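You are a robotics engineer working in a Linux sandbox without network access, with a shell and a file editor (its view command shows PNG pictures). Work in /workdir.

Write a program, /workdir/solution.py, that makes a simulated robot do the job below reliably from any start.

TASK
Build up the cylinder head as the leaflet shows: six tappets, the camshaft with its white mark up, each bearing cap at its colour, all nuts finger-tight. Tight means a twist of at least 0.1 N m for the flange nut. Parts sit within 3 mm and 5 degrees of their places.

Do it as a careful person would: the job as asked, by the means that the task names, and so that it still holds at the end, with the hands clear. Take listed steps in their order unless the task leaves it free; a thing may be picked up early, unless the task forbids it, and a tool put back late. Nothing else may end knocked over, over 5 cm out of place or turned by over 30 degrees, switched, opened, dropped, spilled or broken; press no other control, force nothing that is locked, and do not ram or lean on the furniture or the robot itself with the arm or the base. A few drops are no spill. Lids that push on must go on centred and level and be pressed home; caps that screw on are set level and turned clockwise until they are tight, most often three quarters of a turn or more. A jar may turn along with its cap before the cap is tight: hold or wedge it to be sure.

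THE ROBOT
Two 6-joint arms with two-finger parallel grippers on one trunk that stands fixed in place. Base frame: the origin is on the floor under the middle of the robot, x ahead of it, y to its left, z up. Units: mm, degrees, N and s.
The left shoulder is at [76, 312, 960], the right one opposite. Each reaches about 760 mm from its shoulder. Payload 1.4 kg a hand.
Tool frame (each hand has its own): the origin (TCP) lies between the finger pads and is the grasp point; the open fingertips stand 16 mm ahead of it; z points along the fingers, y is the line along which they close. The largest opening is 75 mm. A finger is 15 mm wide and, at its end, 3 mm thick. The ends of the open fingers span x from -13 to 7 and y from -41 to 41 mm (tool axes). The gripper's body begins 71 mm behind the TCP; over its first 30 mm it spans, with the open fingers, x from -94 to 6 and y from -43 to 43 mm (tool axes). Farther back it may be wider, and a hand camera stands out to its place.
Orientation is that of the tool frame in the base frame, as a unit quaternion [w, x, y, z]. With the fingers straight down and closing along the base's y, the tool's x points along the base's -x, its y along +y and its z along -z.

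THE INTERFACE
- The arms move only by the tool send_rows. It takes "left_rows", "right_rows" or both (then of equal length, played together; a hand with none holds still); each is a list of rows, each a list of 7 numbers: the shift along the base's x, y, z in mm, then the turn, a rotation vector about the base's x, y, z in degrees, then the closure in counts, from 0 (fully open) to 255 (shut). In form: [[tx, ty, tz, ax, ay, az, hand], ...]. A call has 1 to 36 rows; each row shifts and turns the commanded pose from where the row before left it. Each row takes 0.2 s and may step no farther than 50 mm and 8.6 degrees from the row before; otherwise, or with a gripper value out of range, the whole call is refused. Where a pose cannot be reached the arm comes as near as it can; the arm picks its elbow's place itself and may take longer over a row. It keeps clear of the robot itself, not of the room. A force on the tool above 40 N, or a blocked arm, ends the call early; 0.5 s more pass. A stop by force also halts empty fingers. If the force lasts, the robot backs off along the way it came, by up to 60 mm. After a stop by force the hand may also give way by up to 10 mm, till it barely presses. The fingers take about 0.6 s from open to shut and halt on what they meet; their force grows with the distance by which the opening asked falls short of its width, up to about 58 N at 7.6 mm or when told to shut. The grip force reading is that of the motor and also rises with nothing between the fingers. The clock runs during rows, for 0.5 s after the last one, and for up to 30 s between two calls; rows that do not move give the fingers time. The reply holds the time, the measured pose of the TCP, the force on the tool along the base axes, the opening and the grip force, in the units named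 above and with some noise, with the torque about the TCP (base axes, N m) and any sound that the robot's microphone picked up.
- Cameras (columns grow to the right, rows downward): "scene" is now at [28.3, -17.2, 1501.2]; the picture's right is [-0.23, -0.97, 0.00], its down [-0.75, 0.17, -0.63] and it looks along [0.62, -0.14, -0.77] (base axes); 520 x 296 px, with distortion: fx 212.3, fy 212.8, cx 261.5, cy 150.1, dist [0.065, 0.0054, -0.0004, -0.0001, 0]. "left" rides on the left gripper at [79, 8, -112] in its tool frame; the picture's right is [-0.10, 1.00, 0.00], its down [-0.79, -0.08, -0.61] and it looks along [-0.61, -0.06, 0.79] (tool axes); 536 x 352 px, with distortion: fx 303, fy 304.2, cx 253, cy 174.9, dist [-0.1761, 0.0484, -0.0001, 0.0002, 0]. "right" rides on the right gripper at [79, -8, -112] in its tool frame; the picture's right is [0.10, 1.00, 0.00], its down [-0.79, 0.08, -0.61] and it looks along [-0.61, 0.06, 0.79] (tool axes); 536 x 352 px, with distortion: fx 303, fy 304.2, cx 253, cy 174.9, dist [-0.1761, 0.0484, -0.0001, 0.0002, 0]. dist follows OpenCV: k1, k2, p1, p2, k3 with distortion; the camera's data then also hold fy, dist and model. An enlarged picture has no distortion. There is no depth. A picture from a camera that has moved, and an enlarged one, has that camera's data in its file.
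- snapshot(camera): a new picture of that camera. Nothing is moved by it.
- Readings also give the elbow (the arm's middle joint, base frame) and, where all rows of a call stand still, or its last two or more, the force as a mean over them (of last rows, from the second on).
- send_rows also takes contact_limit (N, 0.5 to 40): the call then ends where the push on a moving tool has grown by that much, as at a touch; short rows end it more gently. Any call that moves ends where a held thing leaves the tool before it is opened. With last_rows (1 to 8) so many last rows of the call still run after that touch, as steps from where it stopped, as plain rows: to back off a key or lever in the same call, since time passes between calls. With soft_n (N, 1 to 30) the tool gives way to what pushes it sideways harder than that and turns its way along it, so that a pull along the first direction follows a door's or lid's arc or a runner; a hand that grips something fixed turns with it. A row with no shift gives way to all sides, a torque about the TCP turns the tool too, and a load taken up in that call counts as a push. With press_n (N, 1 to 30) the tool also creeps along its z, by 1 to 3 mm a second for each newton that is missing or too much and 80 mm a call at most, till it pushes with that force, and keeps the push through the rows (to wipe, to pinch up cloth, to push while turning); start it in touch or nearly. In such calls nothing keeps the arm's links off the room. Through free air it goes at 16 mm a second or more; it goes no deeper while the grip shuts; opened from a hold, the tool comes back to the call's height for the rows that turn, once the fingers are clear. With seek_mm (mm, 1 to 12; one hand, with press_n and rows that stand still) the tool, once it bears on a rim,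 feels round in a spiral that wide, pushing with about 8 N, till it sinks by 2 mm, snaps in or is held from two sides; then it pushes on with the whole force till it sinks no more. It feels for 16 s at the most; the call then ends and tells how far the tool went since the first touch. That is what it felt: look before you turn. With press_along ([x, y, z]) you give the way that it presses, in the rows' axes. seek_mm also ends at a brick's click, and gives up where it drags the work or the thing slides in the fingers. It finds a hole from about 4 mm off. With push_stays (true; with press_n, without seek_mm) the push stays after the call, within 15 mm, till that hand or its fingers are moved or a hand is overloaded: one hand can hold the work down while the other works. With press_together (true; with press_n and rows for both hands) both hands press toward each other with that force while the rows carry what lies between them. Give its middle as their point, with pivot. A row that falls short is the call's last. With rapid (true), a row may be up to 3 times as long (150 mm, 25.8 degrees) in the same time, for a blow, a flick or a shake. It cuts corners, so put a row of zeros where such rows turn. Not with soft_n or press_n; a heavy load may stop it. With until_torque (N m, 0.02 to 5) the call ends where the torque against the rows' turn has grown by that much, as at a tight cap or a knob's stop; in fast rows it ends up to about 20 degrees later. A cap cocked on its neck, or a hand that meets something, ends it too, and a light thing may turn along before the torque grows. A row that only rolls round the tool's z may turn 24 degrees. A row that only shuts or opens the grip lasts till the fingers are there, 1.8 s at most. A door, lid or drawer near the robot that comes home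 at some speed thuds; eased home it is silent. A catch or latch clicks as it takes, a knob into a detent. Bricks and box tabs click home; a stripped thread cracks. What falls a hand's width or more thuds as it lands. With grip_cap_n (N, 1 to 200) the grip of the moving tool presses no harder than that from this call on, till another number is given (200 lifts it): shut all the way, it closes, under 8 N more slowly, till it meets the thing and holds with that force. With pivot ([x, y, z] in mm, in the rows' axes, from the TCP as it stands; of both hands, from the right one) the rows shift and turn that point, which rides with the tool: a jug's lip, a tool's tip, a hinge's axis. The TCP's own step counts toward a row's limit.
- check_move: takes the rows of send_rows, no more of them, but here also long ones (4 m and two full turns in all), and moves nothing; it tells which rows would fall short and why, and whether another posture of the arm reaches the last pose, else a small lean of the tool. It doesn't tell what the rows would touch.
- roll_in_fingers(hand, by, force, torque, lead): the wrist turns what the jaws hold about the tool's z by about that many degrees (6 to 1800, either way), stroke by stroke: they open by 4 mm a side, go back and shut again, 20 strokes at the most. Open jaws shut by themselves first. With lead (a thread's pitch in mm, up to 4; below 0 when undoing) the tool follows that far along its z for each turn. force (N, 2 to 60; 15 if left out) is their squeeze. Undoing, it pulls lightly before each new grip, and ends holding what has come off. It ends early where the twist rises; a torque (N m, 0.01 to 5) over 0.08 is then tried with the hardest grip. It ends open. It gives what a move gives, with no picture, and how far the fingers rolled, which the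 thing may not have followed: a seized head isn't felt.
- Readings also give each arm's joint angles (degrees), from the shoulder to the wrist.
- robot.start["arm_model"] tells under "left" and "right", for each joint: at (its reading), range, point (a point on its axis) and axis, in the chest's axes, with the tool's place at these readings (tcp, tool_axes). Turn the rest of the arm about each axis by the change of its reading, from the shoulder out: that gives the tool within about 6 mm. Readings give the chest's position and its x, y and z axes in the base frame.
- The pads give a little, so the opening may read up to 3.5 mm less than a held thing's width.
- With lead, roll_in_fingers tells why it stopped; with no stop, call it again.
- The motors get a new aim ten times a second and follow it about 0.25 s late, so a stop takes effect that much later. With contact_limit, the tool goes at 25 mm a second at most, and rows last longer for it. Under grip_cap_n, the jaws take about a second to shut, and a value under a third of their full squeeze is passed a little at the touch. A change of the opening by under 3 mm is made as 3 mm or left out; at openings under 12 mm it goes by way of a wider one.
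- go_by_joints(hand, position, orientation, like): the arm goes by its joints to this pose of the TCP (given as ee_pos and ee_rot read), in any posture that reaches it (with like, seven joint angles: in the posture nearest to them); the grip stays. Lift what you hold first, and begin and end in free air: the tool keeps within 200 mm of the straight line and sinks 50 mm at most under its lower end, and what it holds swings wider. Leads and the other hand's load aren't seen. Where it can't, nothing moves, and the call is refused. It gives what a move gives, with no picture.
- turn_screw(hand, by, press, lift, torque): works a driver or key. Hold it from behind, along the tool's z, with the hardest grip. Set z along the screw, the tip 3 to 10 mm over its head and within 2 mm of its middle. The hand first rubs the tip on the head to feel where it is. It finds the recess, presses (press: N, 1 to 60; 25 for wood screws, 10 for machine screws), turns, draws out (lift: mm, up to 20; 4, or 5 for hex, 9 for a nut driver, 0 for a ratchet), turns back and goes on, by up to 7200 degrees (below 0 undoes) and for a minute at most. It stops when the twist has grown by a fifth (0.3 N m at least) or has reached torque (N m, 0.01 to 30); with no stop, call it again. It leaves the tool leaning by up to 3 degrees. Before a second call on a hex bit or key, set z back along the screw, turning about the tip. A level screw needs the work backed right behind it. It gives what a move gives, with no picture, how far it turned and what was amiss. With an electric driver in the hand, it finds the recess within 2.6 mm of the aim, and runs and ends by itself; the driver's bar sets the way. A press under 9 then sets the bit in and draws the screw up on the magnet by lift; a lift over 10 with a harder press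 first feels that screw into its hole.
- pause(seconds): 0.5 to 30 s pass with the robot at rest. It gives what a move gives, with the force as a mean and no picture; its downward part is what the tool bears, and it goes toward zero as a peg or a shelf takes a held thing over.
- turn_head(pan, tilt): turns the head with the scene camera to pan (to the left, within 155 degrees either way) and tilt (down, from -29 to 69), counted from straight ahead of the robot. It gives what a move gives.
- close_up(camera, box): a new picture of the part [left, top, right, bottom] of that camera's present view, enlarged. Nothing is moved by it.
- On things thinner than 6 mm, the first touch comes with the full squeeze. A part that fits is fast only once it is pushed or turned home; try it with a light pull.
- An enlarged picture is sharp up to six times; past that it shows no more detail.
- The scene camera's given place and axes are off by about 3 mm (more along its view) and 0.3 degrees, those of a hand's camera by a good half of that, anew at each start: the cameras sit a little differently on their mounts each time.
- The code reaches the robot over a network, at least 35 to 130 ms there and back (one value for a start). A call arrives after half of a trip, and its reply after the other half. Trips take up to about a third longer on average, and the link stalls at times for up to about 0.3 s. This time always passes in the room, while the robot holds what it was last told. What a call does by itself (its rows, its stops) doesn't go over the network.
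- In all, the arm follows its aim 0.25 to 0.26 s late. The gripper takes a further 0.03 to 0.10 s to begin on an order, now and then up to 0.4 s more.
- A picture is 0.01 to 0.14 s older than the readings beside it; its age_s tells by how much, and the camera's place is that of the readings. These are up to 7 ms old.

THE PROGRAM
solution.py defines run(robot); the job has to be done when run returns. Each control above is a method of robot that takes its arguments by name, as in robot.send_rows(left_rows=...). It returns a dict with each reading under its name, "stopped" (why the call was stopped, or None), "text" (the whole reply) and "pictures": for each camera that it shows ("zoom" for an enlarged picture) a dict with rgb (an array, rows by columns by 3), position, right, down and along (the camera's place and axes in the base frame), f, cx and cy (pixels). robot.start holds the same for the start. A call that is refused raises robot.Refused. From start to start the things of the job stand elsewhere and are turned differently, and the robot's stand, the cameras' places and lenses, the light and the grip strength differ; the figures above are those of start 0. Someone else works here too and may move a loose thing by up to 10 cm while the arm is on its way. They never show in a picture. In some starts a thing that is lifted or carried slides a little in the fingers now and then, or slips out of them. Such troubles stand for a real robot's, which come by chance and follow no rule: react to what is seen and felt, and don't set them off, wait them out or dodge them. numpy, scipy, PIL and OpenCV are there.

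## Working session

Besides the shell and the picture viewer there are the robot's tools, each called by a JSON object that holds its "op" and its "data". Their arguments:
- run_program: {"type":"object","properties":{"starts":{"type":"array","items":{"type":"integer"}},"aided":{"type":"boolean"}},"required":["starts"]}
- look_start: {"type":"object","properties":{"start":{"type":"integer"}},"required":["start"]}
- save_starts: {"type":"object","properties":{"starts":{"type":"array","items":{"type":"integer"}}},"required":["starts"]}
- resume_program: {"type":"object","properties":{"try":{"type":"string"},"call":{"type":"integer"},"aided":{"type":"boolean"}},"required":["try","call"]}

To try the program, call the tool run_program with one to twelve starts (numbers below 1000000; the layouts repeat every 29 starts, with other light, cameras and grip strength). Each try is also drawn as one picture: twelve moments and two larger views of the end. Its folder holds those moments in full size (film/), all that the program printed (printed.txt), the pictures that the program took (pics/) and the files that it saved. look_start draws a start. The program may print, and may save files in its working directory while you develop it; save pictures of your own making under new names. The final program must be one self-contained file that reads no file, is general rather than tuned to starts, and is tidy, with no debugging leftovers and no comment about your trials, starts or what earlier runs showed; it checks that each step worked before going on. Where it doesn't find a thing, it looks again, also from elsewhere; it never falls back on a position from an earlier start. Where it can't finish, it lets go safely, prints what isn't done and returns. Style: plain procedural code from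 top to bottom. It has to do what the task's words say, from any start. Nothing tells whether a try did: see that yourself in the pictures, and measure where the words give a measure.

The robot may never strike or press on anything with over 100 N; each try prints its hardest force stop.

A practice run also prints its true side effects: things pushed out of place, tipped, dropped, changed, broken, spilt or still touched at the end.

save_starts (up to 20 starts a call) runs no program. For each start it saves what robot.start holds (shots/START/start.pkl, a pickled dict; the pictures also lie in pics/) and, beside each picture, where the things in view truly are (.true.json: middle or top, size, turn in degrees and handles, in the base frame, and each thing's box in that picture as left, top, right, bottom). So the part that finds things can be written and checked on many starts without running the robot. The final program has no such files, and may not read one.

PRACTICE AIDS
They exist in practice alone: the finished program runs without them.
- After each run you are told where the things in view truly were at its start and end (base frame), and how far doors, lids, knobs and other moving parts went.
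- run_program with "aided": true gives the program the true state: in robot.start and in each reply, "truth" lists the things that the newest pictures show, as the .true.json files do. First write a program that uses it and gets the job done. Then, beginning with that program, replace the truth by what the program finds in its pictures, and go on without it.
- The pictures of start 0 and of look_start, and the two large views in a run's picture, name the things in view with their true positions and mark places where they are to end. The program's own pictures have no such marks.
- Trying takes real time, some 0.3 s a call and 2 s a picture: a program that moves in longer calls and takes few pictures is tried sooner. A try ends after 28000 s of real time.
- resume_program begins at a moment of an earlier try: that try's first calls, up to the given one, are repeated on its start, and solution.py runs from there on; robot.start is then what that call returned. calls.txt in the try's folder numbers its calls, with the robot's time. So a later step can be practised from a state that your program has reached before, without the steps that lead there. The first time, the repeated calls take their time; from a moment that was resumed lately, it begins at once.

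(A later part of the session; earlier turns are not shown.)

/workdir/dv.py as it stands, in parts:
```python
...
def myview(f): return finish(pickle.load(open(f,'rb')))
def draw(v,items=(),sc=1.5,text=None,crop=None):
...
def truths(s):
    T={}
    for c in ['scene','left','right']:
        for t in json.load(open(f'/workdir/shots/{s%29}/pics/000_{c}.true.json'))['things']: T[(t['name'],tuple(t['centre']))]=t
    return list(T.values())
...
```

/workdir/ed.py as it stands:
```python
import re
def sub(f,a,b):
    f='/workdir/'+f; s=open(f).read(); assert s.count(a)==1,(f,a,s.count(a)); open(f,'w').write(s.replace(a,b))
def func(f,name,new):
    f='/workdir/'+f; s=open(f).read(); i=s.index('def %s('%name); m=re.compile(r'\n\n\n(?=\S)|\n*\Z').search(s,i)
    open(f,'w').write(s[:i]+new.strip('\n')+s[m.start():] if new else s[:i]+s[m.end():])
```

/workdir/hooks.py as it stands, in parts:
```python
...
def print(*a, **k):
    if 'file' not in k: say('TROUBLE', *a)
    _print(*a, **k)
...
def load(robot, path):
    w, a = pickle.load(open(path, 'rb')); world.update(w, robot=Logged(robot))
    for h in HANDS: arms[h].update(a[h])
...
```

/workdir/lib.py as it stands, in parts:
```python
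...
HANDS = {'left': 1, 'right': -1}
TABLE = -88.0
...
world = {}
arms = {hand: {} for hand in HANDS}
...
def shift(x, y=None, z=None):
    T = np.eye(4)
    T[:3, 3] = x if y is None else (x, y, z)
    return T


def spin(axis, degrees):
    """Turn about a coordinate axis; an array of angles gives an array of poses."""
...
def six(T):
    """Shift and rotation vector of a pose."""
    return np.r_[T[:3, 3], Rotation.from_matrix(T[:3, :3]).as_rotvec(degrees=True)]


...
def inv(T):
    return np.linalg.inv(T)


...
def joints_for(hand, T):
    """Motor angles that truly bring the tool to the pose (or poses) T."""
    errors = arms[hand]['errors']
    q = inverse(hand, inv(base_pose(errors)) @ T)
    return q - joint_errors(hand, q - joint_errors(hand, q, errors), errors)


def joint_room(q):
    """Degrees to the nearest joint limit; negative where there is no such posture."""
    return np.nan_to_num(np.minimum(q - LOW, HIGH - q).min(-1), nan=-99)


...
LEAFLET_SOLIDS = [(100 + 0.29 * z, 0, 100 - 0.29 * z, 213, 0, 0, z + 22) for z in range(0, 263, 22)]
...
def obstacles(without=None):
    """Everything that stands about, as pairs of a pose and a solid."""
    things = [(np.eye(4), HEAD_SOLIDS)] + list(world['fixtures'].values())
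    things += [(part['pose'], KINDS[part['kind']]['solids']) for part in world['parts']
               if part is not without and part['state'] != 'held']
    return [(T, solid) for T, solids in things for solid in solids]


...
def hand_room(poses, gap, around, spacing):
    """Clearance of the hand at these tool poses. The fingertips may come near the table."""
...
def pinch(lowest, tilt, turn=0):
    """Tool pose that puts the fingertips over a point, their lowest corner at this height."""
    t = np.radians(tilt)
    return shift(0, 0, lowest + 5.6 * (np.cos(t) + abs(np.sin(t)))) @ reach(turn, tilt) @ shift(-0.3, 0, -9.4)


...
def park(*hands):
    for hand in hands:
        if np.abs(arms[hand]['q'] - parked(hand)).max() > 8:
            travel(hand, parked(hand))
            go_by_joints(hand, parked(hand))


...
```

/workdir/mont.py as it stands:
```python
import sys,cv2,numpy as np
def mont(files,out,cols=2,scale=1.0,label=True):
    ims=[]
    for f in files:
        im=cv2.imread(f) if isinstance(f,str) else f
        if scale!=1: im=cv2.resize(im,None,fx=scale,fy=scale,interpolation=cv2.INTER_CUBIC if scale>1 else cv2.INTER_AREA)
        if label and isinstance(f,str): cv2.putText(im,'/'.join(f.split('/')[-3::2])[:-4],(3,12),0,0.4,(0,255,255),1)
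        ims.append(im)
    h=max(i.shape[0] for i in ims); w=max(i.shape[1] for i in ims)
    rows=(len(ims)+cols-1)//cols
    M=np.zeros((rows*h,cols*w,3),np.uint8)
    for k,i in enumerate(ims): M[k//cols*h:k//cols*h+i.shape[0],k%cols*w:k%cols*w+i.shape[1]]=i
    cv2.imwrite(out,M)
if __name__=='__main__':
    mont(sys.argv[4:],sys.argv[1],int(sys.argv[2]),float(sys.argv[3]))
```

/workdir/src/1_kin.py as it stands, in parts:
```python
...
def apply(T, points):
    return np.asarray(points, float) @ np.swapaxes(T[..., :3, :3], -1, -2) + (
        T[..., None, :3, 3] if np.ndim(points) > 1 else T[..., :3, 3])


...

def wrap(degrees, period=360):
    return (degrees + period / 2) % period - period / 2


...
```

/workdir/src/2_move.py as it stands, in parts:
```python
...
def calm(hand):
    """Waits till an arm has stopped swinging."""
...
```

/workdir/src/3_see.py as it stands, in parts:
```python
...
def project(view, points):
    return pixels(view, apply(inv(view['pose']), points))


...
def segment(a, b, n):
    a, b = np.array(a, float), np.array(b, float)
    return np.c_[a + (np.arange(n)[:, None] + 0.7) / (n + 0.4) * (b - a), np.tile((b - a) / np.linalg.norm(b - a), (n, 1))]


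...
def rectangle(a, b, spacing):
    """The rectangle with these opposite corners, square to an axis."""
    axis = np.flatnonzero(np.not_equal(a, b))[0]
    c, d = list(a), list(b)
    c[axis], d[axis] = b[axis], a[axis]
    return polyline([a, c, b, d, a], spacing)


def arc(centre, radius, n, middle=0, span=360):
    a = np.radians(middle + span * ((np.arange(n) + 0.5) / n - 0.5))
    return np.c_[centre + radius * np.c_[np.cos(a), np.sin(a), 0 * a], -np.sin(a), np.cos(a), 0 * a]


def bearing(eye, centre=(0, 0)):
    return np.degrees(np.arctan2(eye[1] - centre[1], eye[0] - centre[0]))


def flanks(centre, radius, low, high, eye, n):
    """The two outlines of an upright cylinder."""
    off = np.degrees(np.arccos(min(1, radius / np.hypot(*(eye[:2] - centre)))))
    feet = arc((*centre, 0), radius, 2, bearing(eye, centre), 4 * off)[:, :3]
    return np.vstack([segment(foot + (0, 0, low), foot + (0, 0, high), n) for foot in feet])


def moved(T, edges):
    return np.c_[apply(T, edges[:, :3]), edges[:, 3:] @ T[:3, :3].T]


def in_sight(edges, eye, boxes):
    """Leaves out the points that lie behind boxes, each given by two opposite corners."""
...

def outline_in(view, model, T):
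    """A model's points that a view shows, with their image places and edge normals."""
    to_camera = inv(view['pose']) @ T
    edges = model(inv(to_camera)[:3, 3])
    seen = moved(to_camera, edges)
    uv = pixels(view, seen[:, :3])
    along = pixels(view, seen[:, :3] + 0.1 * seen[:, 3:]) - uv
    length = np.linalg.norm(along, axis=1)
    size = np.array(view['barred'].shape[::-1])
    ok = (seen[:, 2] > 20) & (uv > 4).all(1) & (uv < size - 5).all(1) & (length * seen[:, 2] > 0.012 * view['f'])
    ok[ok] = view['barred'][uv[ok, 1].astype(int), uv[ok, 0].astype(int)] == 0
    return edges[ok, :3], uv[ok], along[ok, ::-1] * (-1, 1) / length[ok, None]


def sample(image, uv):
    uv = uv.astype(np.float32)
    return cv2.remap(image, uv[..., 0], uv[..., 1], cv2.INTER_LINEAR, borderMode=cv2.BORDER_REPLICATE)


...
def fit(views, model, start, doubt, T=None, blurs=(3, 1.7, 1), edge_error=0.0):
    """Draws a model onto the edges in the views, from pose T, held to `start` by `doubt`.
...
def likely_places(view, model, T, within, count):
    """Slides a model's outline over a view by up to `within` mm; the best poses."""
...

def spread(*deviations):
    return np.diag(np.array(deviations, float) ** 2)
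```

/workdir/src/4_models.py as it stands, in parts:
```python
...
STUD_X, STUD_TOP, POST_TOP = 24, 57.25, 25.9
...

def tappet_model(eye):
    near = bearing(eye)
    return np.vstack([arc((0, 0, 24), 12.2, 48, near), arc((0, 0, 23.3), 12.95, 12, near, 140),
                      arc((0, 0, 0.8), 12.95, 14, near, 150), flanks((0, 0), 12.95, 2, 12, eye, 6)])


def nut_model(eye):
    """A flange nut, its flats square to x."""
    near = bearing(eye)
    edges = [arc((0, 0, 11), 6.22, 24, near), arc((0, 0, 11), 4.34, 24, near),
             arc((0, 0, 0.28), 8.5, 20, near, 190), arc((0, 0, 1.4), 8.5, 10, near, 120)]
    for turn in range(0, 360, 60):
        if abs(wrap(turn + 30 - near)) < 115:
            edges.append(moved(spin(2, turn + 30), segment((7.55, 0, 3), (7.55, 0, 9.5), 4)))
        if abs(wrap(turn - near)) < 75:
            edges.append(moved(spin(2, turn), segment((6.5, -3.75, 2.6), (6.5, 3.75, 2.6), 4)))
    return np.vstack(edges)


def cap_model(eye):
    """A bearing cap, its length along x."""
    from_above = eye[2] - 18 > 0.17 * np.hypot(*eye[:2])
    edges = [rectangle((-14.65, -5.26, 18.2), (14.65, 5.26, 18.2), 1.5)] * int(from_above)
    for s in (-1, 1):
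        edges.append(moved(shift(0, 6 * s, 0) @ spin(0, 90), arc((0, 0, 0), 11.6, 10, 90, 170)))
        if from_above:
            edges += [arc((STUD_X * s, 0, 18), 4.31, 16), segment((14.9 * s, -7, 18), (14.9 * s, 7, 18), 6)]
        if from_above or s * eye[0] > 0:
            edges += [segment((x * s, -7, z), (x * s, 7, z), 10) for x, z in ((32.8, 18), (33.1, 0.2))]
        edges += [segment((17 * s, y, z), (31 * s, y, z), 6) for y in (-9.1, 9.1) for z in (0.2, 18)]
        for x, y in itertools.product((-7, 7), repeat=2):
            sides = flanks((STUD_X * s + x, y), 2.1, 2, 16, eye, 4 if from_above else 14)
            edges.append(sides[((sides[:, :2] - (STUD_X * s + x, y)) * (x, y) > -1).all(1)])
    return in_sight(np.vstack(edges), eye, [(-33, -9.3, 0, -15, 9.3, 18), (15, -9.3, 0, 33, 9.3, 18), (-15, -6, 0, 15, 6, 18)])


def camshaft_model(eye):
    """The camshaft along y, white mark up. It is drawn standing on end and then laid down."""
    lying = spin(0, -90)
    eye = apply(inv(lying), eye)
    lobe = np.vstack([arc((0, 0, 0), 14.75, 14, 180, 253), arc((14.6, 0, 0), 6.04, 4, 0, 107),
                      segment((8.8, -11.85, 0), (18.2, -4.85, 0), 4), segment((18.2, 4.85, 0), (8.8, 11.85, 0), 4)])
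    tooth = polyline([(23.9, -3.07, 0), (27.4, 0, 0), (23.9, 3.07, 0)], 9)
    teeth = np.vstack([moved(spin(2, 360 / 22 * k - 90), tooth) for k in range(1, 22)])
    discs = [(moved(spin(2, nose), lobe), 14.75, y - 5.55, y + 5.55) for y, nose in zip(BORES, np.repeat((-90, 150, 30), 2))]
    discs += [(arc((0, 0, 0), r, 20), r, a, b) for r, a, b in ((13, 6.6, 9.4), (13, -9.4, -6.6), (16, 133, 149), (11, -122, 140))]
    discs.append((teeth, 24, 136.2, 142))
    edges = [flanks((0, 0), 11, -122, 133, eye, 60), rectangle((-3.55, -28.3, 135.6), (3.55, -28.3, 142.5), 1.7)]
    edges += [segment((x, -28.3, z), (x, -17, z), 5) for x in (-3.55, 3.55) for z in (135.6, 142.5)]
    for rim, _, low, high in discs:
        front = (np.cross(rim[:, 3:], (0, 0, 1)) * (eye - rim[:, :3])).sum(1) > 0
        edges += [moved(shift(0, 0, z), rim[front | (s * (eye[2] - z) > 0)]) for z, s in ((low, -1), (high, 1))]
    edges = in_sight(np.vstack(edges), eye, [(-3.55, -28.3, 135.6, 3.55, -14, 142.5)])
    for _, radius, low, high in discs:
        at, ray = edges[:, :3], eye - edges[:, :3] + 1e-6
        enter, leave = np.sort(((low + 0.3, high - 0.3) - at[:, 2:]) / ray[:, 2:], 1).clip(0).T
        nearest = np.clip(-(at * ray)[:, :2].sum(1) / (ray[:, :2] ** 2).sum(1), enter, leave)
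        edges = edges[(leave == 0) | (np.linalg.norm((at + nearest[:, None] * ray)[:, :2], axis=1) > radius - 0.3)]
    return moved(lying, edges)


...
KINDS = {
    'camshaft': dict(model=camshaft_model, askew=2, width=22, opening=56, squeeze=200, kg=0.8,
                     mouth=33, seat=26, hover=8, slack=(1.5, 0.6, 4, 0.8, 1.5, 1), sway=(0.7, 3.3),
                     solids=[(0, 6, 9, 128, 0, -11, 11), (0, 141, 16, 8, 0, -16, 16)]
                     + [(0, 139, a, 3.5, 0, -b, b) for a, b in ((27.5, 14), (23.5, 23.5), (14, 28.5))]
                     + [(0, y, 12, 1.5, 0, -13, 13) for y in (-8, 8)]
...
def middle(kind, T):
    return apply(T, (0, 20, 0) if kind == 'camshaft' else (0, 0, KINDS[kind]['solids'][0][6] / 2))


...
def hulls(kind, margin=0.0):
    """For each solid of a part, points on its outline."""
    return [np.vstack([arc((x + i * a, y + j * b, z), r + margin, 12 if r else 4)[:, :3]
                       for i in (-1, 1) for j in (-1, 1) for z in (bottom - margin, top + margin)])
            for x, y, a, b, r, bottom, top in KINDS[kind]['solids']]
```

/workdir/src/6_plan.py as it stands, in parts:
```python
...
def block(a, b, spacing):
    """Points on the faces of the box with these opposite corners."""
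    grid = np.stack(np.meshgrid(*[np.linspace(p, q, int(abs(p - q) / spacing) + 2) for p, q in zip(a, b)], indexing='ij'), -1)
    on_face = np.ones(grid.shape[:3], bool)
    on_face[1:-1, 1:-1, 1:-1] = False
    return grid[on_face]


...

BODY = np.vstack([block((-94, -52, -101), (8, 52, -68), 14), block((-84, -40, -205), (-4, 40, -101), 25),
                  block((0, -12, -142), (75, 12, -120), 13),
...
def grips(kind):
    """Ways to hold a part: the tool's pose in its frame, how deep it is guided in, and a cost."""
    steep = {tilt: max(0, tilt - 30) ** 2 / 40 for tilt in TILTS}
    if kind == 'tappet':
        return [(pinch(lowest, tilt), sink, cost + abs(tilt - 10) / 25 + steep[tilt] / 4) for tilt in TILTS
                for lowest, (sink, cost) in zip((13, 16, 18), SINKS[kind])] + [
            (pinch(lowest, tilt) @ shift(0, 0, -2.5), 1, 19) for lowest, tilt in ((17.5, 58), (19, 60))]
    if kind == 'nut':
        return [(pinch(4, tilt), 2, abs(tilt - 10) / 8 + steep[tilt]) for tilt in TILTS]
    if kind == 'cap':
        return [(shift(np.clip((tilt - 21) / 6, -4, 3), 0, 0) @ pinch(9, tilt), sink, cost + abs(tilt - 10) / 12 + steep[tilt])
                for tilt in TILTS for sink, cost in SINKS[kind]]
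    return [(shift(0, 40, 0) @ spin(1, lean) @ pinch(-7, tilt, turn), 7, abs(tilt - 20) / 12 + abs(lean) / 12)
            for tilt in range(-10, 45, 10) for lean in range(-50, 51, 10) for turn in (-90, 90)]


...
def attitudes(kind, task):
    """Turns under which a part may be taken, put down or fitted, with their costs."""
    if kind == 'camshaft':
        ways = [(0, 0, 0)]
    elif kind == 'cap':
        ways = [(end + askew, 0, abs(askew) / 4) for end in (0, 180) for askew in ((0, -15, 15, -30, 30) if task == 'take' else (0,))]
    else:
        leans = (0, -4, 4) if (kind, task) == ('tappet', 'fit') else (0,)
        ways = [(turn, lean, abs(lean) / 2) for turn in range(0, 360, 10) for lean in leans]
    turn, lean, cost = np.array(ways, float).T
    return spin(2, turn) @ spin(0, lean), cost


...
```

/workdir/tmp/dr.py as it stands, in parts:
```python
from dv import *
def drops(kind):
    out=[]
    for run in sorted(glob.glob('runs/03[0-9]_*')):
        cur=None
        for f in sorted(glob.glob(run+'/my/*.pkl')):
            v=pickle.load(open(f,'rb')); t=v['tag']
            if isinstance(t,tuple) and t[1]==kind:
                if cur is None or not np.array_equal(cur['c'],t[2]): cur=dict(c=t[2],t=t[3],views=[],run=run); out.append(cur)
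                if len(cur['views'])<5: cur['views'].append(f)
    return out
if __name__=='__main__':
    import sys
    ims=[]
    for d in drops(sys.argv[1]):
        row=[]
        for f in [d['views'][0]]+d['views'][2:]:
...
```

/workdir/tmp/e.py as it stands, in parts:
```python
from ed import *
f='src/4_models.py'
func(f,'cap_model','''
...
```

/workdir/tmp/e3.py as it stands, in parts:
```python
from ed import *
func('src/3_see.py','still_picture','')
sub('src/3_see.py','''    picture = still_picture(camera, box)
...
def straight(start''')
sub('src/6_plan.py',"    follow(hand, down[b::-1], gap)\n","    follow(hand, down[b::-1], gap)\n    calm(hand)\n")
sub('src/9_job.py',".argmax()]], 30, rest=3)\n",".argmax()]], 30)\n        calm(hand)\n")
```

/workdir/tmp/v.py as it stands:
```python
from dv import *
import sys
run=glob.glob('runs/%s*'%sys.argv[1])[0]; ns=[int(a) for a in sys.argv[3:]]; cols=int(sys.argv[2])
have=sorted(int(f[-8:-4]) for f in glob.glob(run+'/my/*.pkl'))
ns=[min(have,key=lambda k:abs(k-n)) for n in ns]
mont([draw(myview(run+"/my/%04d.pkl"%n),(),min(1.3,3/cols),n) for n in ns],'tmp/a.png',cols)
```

View /workdir/tmp/b.png

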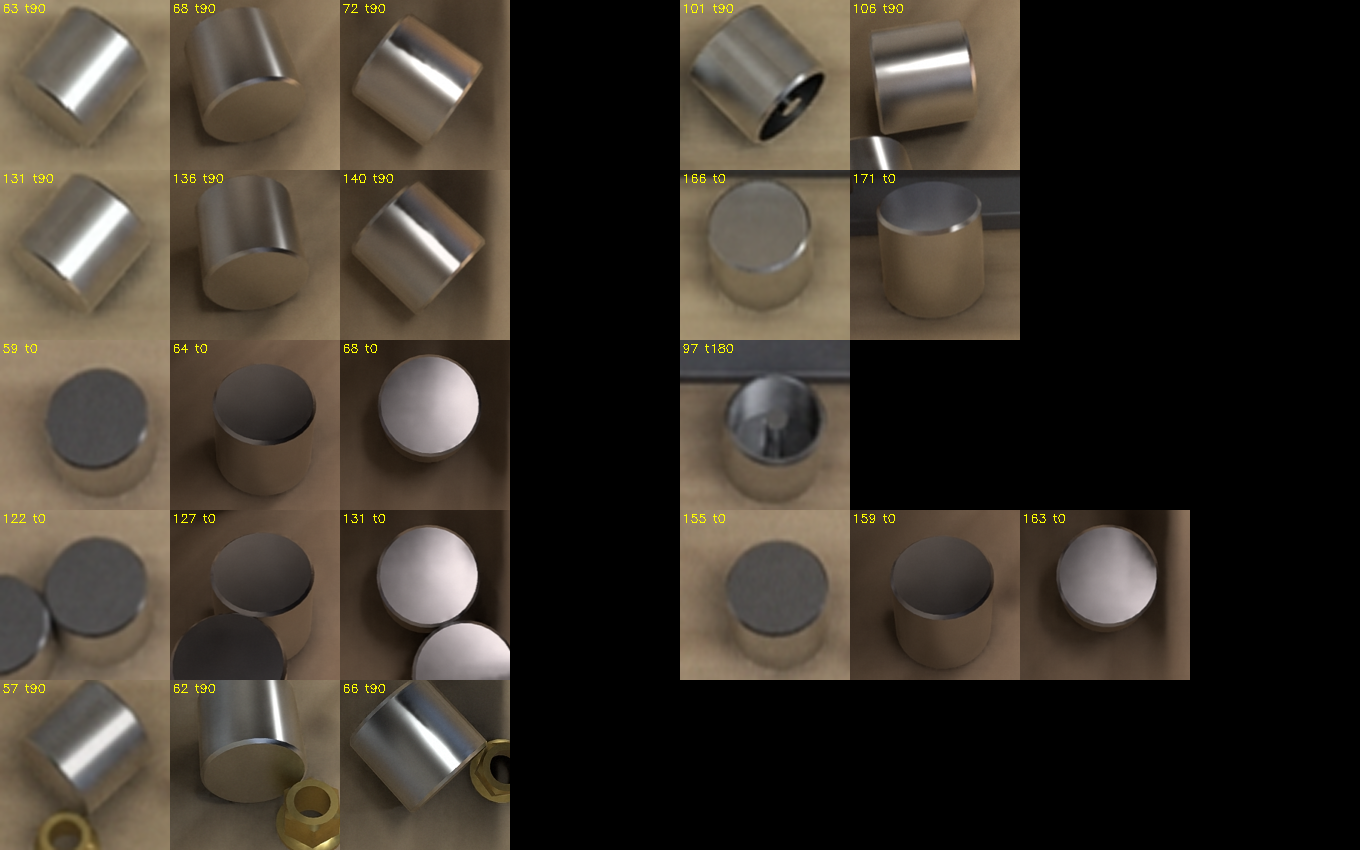

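View /workdir/tmp/a.png

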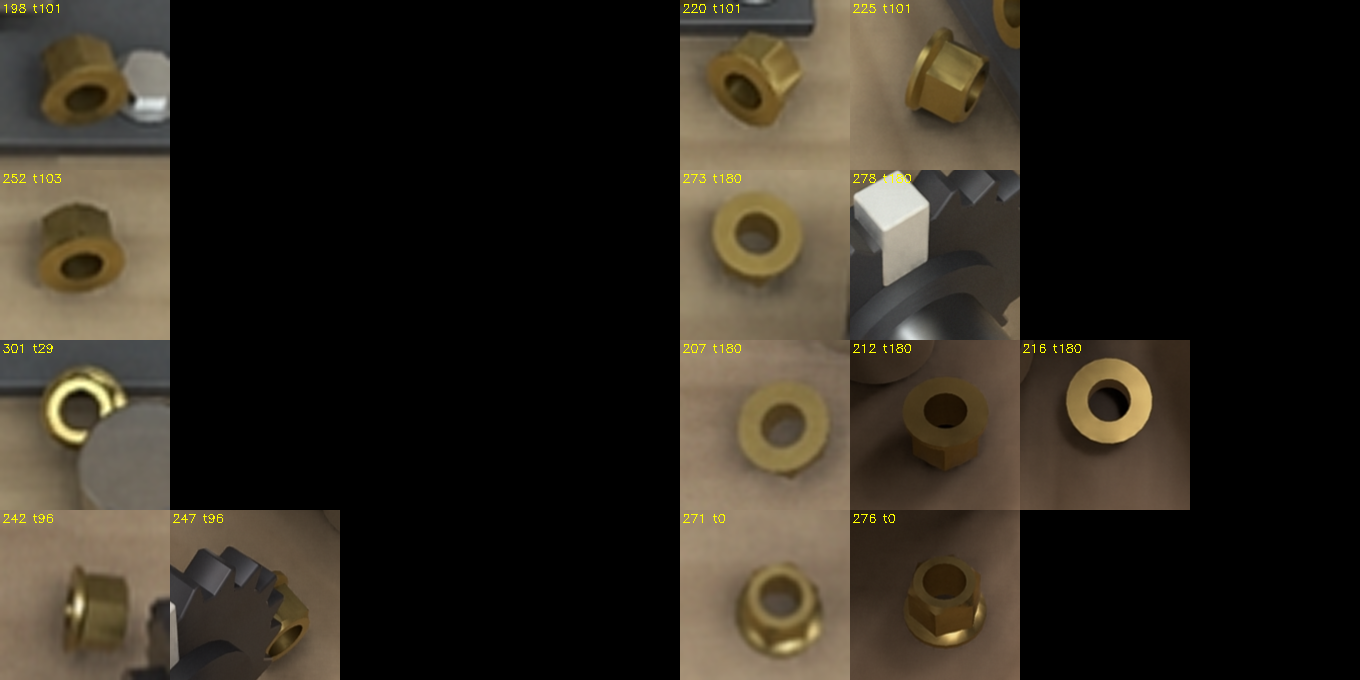

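```bash
cd /workdir && grep -h "vantage\|recognise" runs/028_start37/say.txt | tr -s ' ' | cut -c1-420 | sed -n '1,3p'; cat > tmp/hid.py <<'EOF'
from dv import *
st=sorted(glob.glob('runs/028_start37/states/*.pkl'))
w,a=pickle.load(open(st[-1],'rb')); world.update(w)
for h in HANDS: arms[h].update(a[h])
print('leaflet',six(world['fixtures']['leaflet'][0]), 'base',six(inv(world['base'])))
part=dict(kind='tappet',name='tappet',state='loose',pose=shift(105,61,TABLE))
allo=obstacles()
for name,around in (('all',allo),('no leaflet',[o for o in allo if o[1] not in LEAFLET_SOLIDS]),('none',[])):
  for h in HANDS:
    print(name,h)
    for tilt in (-20,0,10,20,30,38,45,55):
        az=np.arange(-130,131,10.); P=part['pose']@spin(2,az)@pinch(16,tilt); q=joints_for(h,P); jr=joint_room(q); room=hand_room(P,40,around,6)
        s=' '.join('%d:%d/%d'%(x,j,r) for x,j,r in zip(az,jr,room) if j>2 and (r>-12 or name=='all'and 0))
        if s and name!='none': print('  t',tilt,s)
for s in range(29):
    H=[t for t in truths(s) if 'tappet' in t['name']]
    if len(H)<6: print(s,len(H),end='; ')
EOF
./py tmp/hid.py
```

```text
[13] recognise {'camshaft': [[-217, -256]], 'cap': [[-123, -335], [-14, -225], [63, -458]], 'tappet': [[83, 218], [106, 368], [-25, 233], [-19, 343], [42, 338]], 'nut': [[-77, 320], [-159, 318], [-136, 115], [-245, 260], [-153, 24], [-239, 121]]} [158. 45. 2.] cpu 3
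[186] vantage (105, 70) left [ 40.18 182.27 56.55 76.37 132.27 -20.46]
[188] recognise {'camshaft': [[-217, -256]], 'cap': [[-123, -335], [-14, -225], [63, -458]], 'tappet': [[105, 63]], 'nut': [[-77, 320], [-159, 318], [-136, 115], [-245, 260], [-153, 24], [-239, 121]]} [158. 45. 2.]
leaflet [158.48  44.98 -88.81  -0.05  -0.11   1.51] base [476.05 -56.49 830.56  -0.43  -0.13  -0.15]
all left
  t 30 -60:9/-3 -50:17/-3 -40:21/-3 -30:22/-3 -20:22/-4 -10:18/-3 0:11/-3
  t 38 -80:7/-3 -70:24/-3 -60:33/-3 -50:39/-4 -40:42/-5 -30:43/-5 -20:43/-8 -10:40/-4 0:35/-3 10:27/-3 20:12/-8
  t 45 -80:24/-3 -70:38/-3 -60:46/-3 -50:51/-4 -40:55/-5 -30:56/-6 -20:55/-10 -10:52/-5 0:47/-5 10:40/-5 20:28/-10 30:3/-9
  t 55 -90:16/-3 -80:39/-3 -70:48/-3 -60:56/-3 -50:61/-11 -40:62/-5 -10:62/-9 0:60/-7 10:51/-11
all right
  t 30 10:4/-3 20:10/-5 30:12/-10
  t 38 -10:16/-4 0:27/-3 10:33/-3 20:36/-8 30:38/-10 60:28/-8 70:17/-3
  t 45 -20:17/-10 -10:32/-5 0:41/-5 10:47/-5 20:50/-10 30:51/-9 60:42/-8 70:33/-3 80:18/-3
  t 55 -10:46/-9 0:55/-7 10:60/-11 60:56/-7 70:47/-3 80:35/-3 90:10/-3
no leaflet left
  t 30 -60:9/-3 -50:17/-3 -40:21/-3 -30:22/-3 -20:22/-4 -10:18/-3 0:11/-3
  t 38 -80:7/-3 -70:24/-3 -60:33/-3 -50:39/-4 -40:42/-5 -30:43/-5 -20:43/-8 -10:40/-4 0:35/-3 10:27/-3 20:12/-8
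  t 45 -80:24/-3 -70:38/-3 -60:46/-3 -50:51/-4 -40:55/-5 -30:56/-6 -20:55/-10 -10:52/-5 0:47/-5 10:40/-5 20:28/-10 30:3/-9
  t 55 -90:16/-3 -80:39/-3 -70:48/-3 -60:56/-3 -50:61/-11 -40:62/-5 -10:62/-9 0:60/-7 10:51/-11
no leaflet right
  t 30 10:4/-3 20:10/-5 30:12/-10
  t 38 -10:16/-4 0:27/-3 10:33/-3 20:36/-8 30:38/-10 60:28/-8 70:17/-3
  t 45 -20:17/-10 -10:32/-5 0:41/-5 10:47/-5 20:50/-10 30:51/-9 60:42/-8 70:33/-3 80:18/-3
  t 55 -10:46/-9 0:55/-7 10:60/-11 60:56/-7 70:47/-3 80:35/-3 90:10/-3
none left
none right
16 5; 21 5; 28 5; 
```

```bash
cd /workdir && grep -n "vantage" runs/028_start37/say.txt | head -2 | cut -c1-150; ./py tmp/v.py 028_start37 2 186 187; ls runs/028_start37/film | head -20 | tr '\n' ' '
```

```text
191:[186] vantage (105, 70) left [ 40.18 182.27  56.55  76.37 132.27 -20.46]
198:[201] vantage (105, 70) left [ 40.18 182.27  56.55  76.37 132.27 -20.46]
00_0s.png 01_23s.png 02_53s.png 03_70s.png 04_93s.png 05_124s.png 06_151s.png 07_192s.png 08_228s.png 09_279s.png 10_349s.png 11_407s.png 
```

```bash
cd /workdir; cat > tmp/hid2.py <<'EOF'
from tmp.feas import *
for s in range(29):
    T=truths(s); o=[]
    for t in T:
        p=np.array(t['centre'][:2])-HEADS[s]+(3,0)
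        if p[0]>20 and abs(p[1])<215: o.append('%s %s base %s'%(t['name'][-7:],p.round(),t['centre'][:2]))
    n=[sum(k in t['name'] for t in T) for k in ('tappet','nut','bearing cap')]
    if o or n!=[6,6,3]: print(s,HEADS[s],n,o)
EOF
./py tmp/hid2.py; ./py tmp/v.py 028_start37 2 188 14
```

```text
0 (636, -50) [6, 6, 2] []
6 (578, 5) [6, 6, 3] [' tappet [103. 210.] base [678.0, 215.0]']
7 (525, -105) [6, 6, 3] [' tappet [147. 176.] base [669.0, 71.0]']
8 (470, -50) [6, 6, 3] [' tappet [113.  61.] base [580.0, 11.0]']
9 (480, -50) [6, 6, 3] [' tappet [ 44. 199.] base [521.0, 149.0]', 'ing cap [ 179. -158.] base [656.0, -208.0]']
10 (480, 0) [6, 6, 3] ['nge nut [ 25. 200.] base [502.0, 200.0]']
13 (478, -50) [6, 6, 3] [' tappet [126.  67.] base [601.0, 17.0]']
14 (472, -48) [6, 6, 3] [' tappet [199. 147.] base [668.0, 99.0]', 'ing cap [ 144. -212.] base [613.0, -260.0]']
16 (475, -50) [5, 6, 3] []
17 (525, -97) [6, 6, 3] [' tappet [135. 206.] base [657.0, 109.0]']
18 (478, 0) [6, 6, 3] [' tappet [ 68. 214.] base [543.0, 214.0]', 'ing cap [  95. -176.] base [570.0, -176.0]']
19 (528, -50) [6, 6, 3] [' tappet [142. 172.] base [667.0, 122.0]', 'ing cap [ 139. -178.] base [664.0, -228.0]']
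20 (430, -103) [6, 6, 3] [' tappet [108.  37.] base [535.0, -66.0]']
21 (530, 100) [5, 6, 3] ['ing cap [ 204. -212.] base [731.0, -112.0]']
22 (522, 5) [6, 6, 3] [' tappet [ 26. 201.] base [545.0, 206.0]']
23 (523, -100) [6, 6, 3] [' tappet [167. 214.] base [687.0, 114.0]', ' tappet [109. 187.] base [629.0, 87.0]']
25 (478, -47) [6, 6, 3] [' tappet [ 69. 201.] base [544.0, 154.0]', 'ing cap [ 112. -207.] base [587.0, -254.0]']
26 (525, -100) [6, 6, 3] [' tappet [102. 177.] base [624.0, 77.0]']
27 (527, 57) [6, 6, 3] [' tappet [101. 201.] base [625.0, 258.0]']
28 (480, -155) [5, 6, 3] [' tappet [ 70. 200.] base [547.0, 45.0]']
```

View /workdir/tmp/a.png

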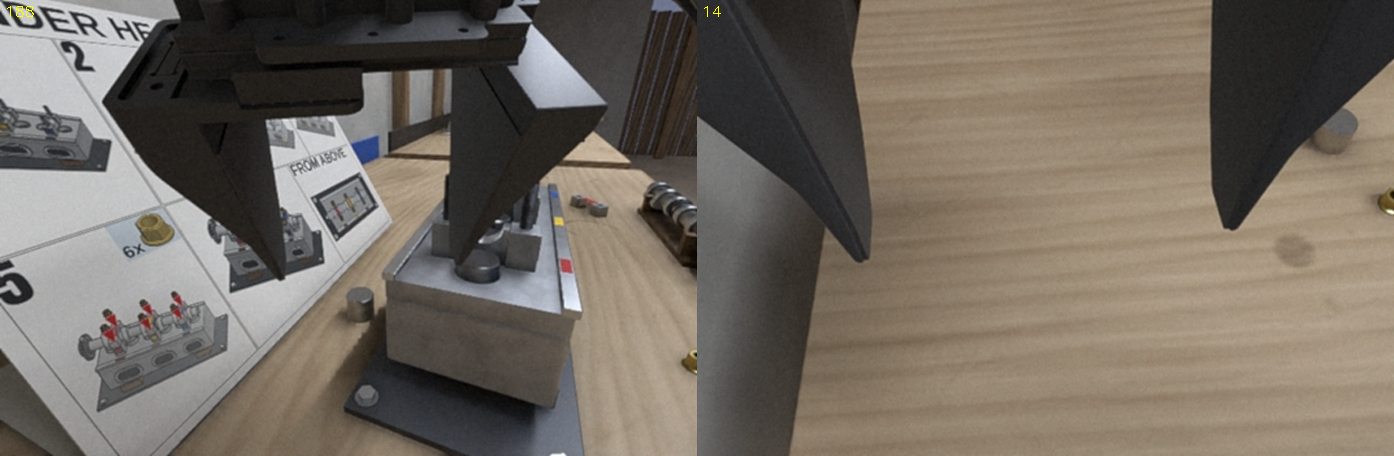

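```bash
cd /workdir
cat > tmp/e4.py <<'EOF'
from ed import *
func('src/4_models.py','tappet_model','''
def tappet_model(eye):
    near = bearing(eye)
    edges = [arc((0, 0, 23.3), 12.95, 12, near, 140), arc((0, 0, 0.8), 12.95, 14, near, 150), flanks((0, 0), 12.95, 2, 12, eye, 6)]
    edges += [arc((0, 0, 24), 12.2, 48, near)] * int(eye[2] > 24) + [arc((0, 0, 0), 12.2, 48, near)] * int(eye[2] < 0)
    return np.vstack(edges + [flanks((0, 0), 12.95, 12, 22, eye, 6)] * int(eye[2] < 16))
''')
func('src/4_models.py','nut_model','''
def nut_model(eye):
    """A flange nut, its flats square to x."""
    near = bearing(eye)
    edges = [arc((0, 0, 0.28), 8.5, 20, near, 190), arc((0, 0, 1.4), 8.5, 10, near, 120)]
    if eye[2] > 11:
        edges += [arc((0, 0, 11), 6.22, 24, near), arc((0, 0, 11), 4.34, 24, near)]
    if eye[2] < 0:
        edges += [arc((0, 0, 0.1), 8.4, 18, near + 180, 170), arc((0, 0, 0), 4.34, 24, near)]
    for turn in range(0, 360, 60):
        if abs(wrap(turn + 30 - near)) < 115:
            edges.append(moved(spin(2, turn + 30), segment((7.55, 0, 3), (7.55, 0, 9.5), 4)))
        if abs(wrap(turn - near)) < 75:
            edges += [moved(spin(2, turn), segment((6.5, -3.75, z), (6.5, 3.75, z), 4)) for z in (2.6, 10.7)[:1 + int(eye[2] < 11)]]
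    return past_disc(np.vstack(edges), eye, 8.4, 0, 1.4)
''')
func('src/4_models.py','cap_model','''
def cap_model(eye):
    """A bearing cap, its length along x."""
    level = 0.17 * np.hypot(*eye[:2])
    faces = [18] * int(eye[2] - 18 > level) + [0] * int(eye[2] < -level)
    edges = [rectangle((-14.65, -5.26, 18.2), (14.65, 5.26, 18.2), 1.5)] * (18 in faces)
    for s in (-1, 1):
        edges.append(moved(shift(0, 6 * s, 0) @ spin(0, 90), arc((0, 0, 0), 11.6, 10, 90, 170)))
        for z in faces:
            edges += [arc((STUD_X * s, 0, z), 4.31, 16), segment(((14.9 if z else 11.6) * s, -6, z), ((14.9 if z else 11.6) * s, 6, z), 6)]
        if 18 not in faces and s * eye[1] > abs(eye[0]):
            edges.append(segment((-14, 6 * s, 18), (14, 6 * s, 18), 14))
        if faces or s * eye[0] > 0:
            edges += [segment((x * s, -7, z), (x * s, 7, z), 10) for x, z in ((32.8, 18), (33.1, 0.2))]
        edges += [segment((17 * s, y, z), (31 * s, y, z), 6) for y in (-9.1, 9.1) for z in (0.2, 18)]
        for x, y in itertools.product((-7, 7), repeat=2):
            sides = flanks((STUD_X * s + x, y), 2.1, 2, 16, eye, 4 if faces else 14)
            edges.append(sides[((sides[:, :2] - (STUD_X * s + x, y)) * (x, y) > -1).all(1)])
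    return in_sight(np.vstack(edges), eye, [(-33, -9.3, 0, -15, 9.3, 18), (15, -9.3, 0, 33, 9.3, 18), (-15, -6, 0, 15, 6, 18)])
''')
sub('src/4_models.py','''        at, ray = edges[:, :3], eye - edges[:, :3] + 1e-6
        enter, leave = np.sort(((low + 0.3, high - 0.3) - at[:, 2:]) / ray[:, 2:], 1).clip(0).T
        nearest = np.clip(-(at * ray)[:, :2].sum(1) / (ray[:, :2] ** 2).sum(1), enter, leave)
        edges = edges[(leave == 0) | (np.linalg.norm((at + nearest[:, None] * ray)[:, :2], axis=1) > radius - 0.3)]
''','''        edges = past_disc(edges, eye, radius, low, high)
''')
sub('src/3_see.py','''def outline_in(''','''def past_disc(edges, eye, radius, low, high):
    """Leaves out the points that lie behind a disc round the z axis."""
    at, ray = edges[:, :3], eye - edges[:, :3] + 1e-6
    enter, leave = np.sort(((low + 0.3, high - 0.3) - at[:, 2:]) / ray[:, 2:], 1).clip(0).T
    nearest = np.clip(-(at * ray)[:, :2].sum(1) / (ray[:, :2] ** 2).sum(1), enter, leave)
    return edges[(leave == 0) | (np.linalg.norm((at + nearest[:, None] * ray)[:, :2], axis=1) > radius - 0.3)]


def outline_in(''')
sub('src/3_see.py','''def spread(*deviations):
    return np.diag(np.array(deviations, float) ** 2)
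''','''def spread(*deviations, about=np.eye(4)):
    """A covariance from deviations along and about the world's axes, for a thing at pose `about`."""
    A = np.kron(np.eye(2), about[:3, :3])
    return A.T @ np.diag(np.array(deviations, float) ** 2) @ A
''')
sub('src/1_kin.py','''def wrap(''','''def lean(T):
    """How far a pose's z axis is from upright."""
    return np.degrees(np.arccos(np.clip(T[..., 2, 2], -1, 1)))


def wrap(''')
sub('src/6_plan.py',"block((-94, -52, -101), (8, 52, -68), 14)","block((-94, -44, -101), (8, 44, -68), 14)")
s=open('src/6_plan.py').read()
s=s.replace('''    return [(shift(0, 40, 0) @ spin(1, lean) @ pinch(-7, tilt, turn), 7, abs(tilt - 20) / 12 + abs(lean) / 12)
            for tilt in range(-10, 45, 10) for lean in range(-50, 51, 10) for turn in (-90, 90)]''','''    return [(shift(0, 40, 0) @ spin(1, roll) @ pinch(-7, tilt, turn), 7, abs(tilt - 20) / 12 + abs(roll) / 12)
            for tilt in range(-10, 45, 10) for roll in range(-50, 51, 10) for turn in (-90, 90)]''')
s=s.replace('''        leans = (0, -4, 4) if (kind, task) == ('tappet', 'fit') else (0,)
        ways = [(turn, lean, abs(lean) / 2) for turn in range(0, 360, 10) for lean in leans]
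    turn, lean, cost = np.array(ways, float).T
    return spin(2, turn) @ spin(0, lean), cost''','''        rolls = (0, -4, 4) if (kind, task) == ('tappet', 'fit') else (0,)
        ways = [(turn, roll, abs(roll) / 2) for turn in range(0, 360, 10) for roll in rolls]
    turn, roll, cost = np.array(ways, float).T
    return spin(2, turn) @ spin(0, roll), cost''')
open('src/6_plan.py','w').write(s)
open('src/4_models.py','a').write('''

def hull(kind):
    return np.vstack(hulls(kind))


def rests(kind):
    """The ways in which a small part may lie on a level face, its middle over the origin."""
    ways = []
    for tipped in (0, 101 if kind == 'nut' else 90, 180):
        T = spin(0, tipped) @ shift(-middle(kind, np.eye(4)))
        turns = range(0, 360, 15) if tipped % 180 else {'tappet': (0,), 'nut': (0, 20, 40), 'cap': range(0, 180, 12)}[kind]
        ways += [shift(0, 0, -apply(T, hull(kind))[:, 2].min()) @ spin(2, turn) @ T for turn in turns]
    return ways


def bulk(part):
    """A part's pose and solids; a block round it if it is not upright."""
    if lean(part['pose']) < 12:
        return part['pose'], KINDS[part['kind']]['solids']
    points = apply(part['pose'], hull(part['kind']))
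    (x, y), (length, width), turn = cv2.minAreaRect(points[:, :2].astype(np.float32))
    return shift(x, y, 0) @ spin(2, turn), [(0, 0, length / 2, width / 2, 0, points[:, 2].min(), points[:, 2].max())]
''')
EOF
./py tmp/e4.py; ./mk.sh; cat > tmp/lie.py <<'EOF'
from tmp.dr import *
import sys,time
def mottle(view,T):
    eye=apply(inv(T),view['pose'][:3,3]); z=24*(eye[2]>12)
    ring=np.vstack([arc((0,0,z),r,4*r)[:,:3] for r in range(1,10)])
    sh=np.log(sample(view['rgb'],project(view,apply(T,ring))[None])[0].mean(1)+0.03)
    A=np.c_[ring[:,:2],np.ones(len(ring))]
    return z, abs(eye[2]-z)/np.linalg.norm(eye), np.std(sh-A@np.linalg.lstsq(A,sh,rcond=None)[0])
def lie(kind,view,at,within):
    model=KINDS[kind]['model']; out=[]
    for rest in rests(kind):
        start=shift(at)@rest; doubt=spread(within,within,2,3,3,10,about=start)
        if kind=='nut' and 20<lean(rest)<160: doubt[5,5]=400
        fits=[fit([view],model,start,doubt,T,(4,2.5,1.5,1) if view['camera']!='scene' else (3,1.7,1)) for T in likely_places(view,model,start,within,1)]
        out+=[(s,T) for T,_,s in fits]
    return sorted(out,key=lambda o:-o[0])
if __name__=='__main__':
  kind=sys.argv[1]; ims=[]
  for d in drops(kind):
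    for f in [d['views'][0]]+d['views'][2:]:
        v=myview(f); t0=time.time(); o=lie(kind,v,(*d['c'][:2],TABLE+3),10)
        best=[next(((s,T) for s,T in o if a<lean(T)<b),(0,None)) for a,b in ((-1,45),(45,135),(135,181))]
        print(v['n'],v['camera'][0],'true',d['t']['tilt'],np.round([b[0] for b in best],2),'lean',round(lean(o[0][1])),np.round(mottle(v,o[0][1]),2) if kind=='tappet' else '','%.1fs'%(time.time()-t0))
        if kind=='nut' or 1: 
            s=v['f']/np.linalg.norm(v['pose'][:3,3]-d['c']); ims.append(draw(v,[(KINDS[kind]['model'],o[0][1])],170/s/(44 if kind=='tappet' else 34),v['n'],(170,170)))
  mont(ims,'tmp/%s.png'%kind,8)
EOF
./py tmp/lie.py tappet & ./py tmp/lie.py nut > tmp/o.txt; wait; cat tmp/o.txt
```

```text
63 s true 90 [0.3  0.44 0.31] lean 95 [24.    0.19  0.03] 0.2s
68 l true 90 [0.21 0.34 0.18] lean 91 [0.   0.54 0.03] 0.5s
72 l true 90 [0.21 0.48 0.22] lean 91 [0.  0.  0.1] 0.5s
101 s true 90 [0.4  0.64 0.4 ] lean 92 [24.    0.21  0.56] 0.2s
106 l true 90 [0.22 0.33 0.18] lean 90 [24.    0.    0.38] 0.5s
131 s true 90 [0.31 0.45 0.27] lean 81 [0.   0.02 0.05] 0.2s
136 l true 90 [0.21 0.42 0.19] lean 91 [24.    0.49  0.02] 0.5s
140 l true 90 [0.16 0.51 0.15] lean 91 [24.    0.01  0.05] 0.4s
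166 s true 0 [0.55 0.43 0.54] lean 2 [24.    0.88  0.01] 0.2s
171 l true 0 [0.53 0.26 0.54] lean 180 [0.   0.49 0.05] 0.5s
59 s true 0 [0.52 0.34 0.54] lean 180 [0.   0.94 0.02] 0.2s
64 l true 0 [0.54 0.23 0.52] lean 1 [24.    0.69  0.03] 0.5s
68 l true 0 [0.63 0.25 0.62] lean 5 [24.    0.86  0.06] 0.4s
97 s true 180 [0.51 0.41 0.49] lean 3 [24.    0.86  0.17] 0.2s
122 s true 0 [0.58 0.37 0.57] lean 1 [24.    0.91  0.02] 0.2s
127 l true 0 [0.49 0.18 0.47] lean 1 [24.    0.71  0.03] 0.5s
131 l true 0 [0.72 0.33 0.73] lean 179 [0.   0.99 0.06] 0.5s
155 s true 0 [0.5  0.36 0.49] lean 1 [24.    0.9   0.02] 0.2s
159 l true 0 [0.52 0.23 0.51] lean 0 [24.    0.7   0.04] 0.5s
163 l true 0 [0.62 0.26 0.61] lean 4 [24.    0.87  0.08] 0.4s
57 s true 90 [0.32 0.46 0.27] lean 89 [24.    0.23  0.05] 0.2s
62 l true 90 [0.3  0.57 0.27] lean 90 [24.    0.52  0.08] 0.4s
66 l true 90 [0.2  0.6  0.25] lean 91 [24.    0.    0.06] 0.5s
198 s true 101 [0.4  0.64 0.49] lean 100  0.3s
220 s true 101 [0.46 0.65 0.43] lean 99  0.3s
225 r true 101 [0.25 0.57 0.2 ] lean 101  0.6s
252 s true 103 [0.45 0.65 0.41] lean 100  0.3s
273 s true 180 [0.44 0.46 0.67] lean 179  0.3s
278 r true 180 [0.18 0.28 0.19] lean 91  0.7s
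301 s true 29 [0.45 0.61 0.41] lean 105  0.3s
207 s true 180 [0.35 0.43 0.62] lean 178  0.3s
212 l true 180 [0.3  0.31 0.53] lean 179  0.6s
216 l true 180 [0.46 0.25 0.83] lean 179  0.6s
242 s true 96 [0.39 0.52 0.36] lean 96  0.3s
247 r true 96 [0.19 0.34 0.21] lean 97  0.7s
271 s true 0 [0.62 0.52 0.56] lean 2  0.3s
276 l true 0 [0.62 0.26 0.29] lean 1  0.6s
```

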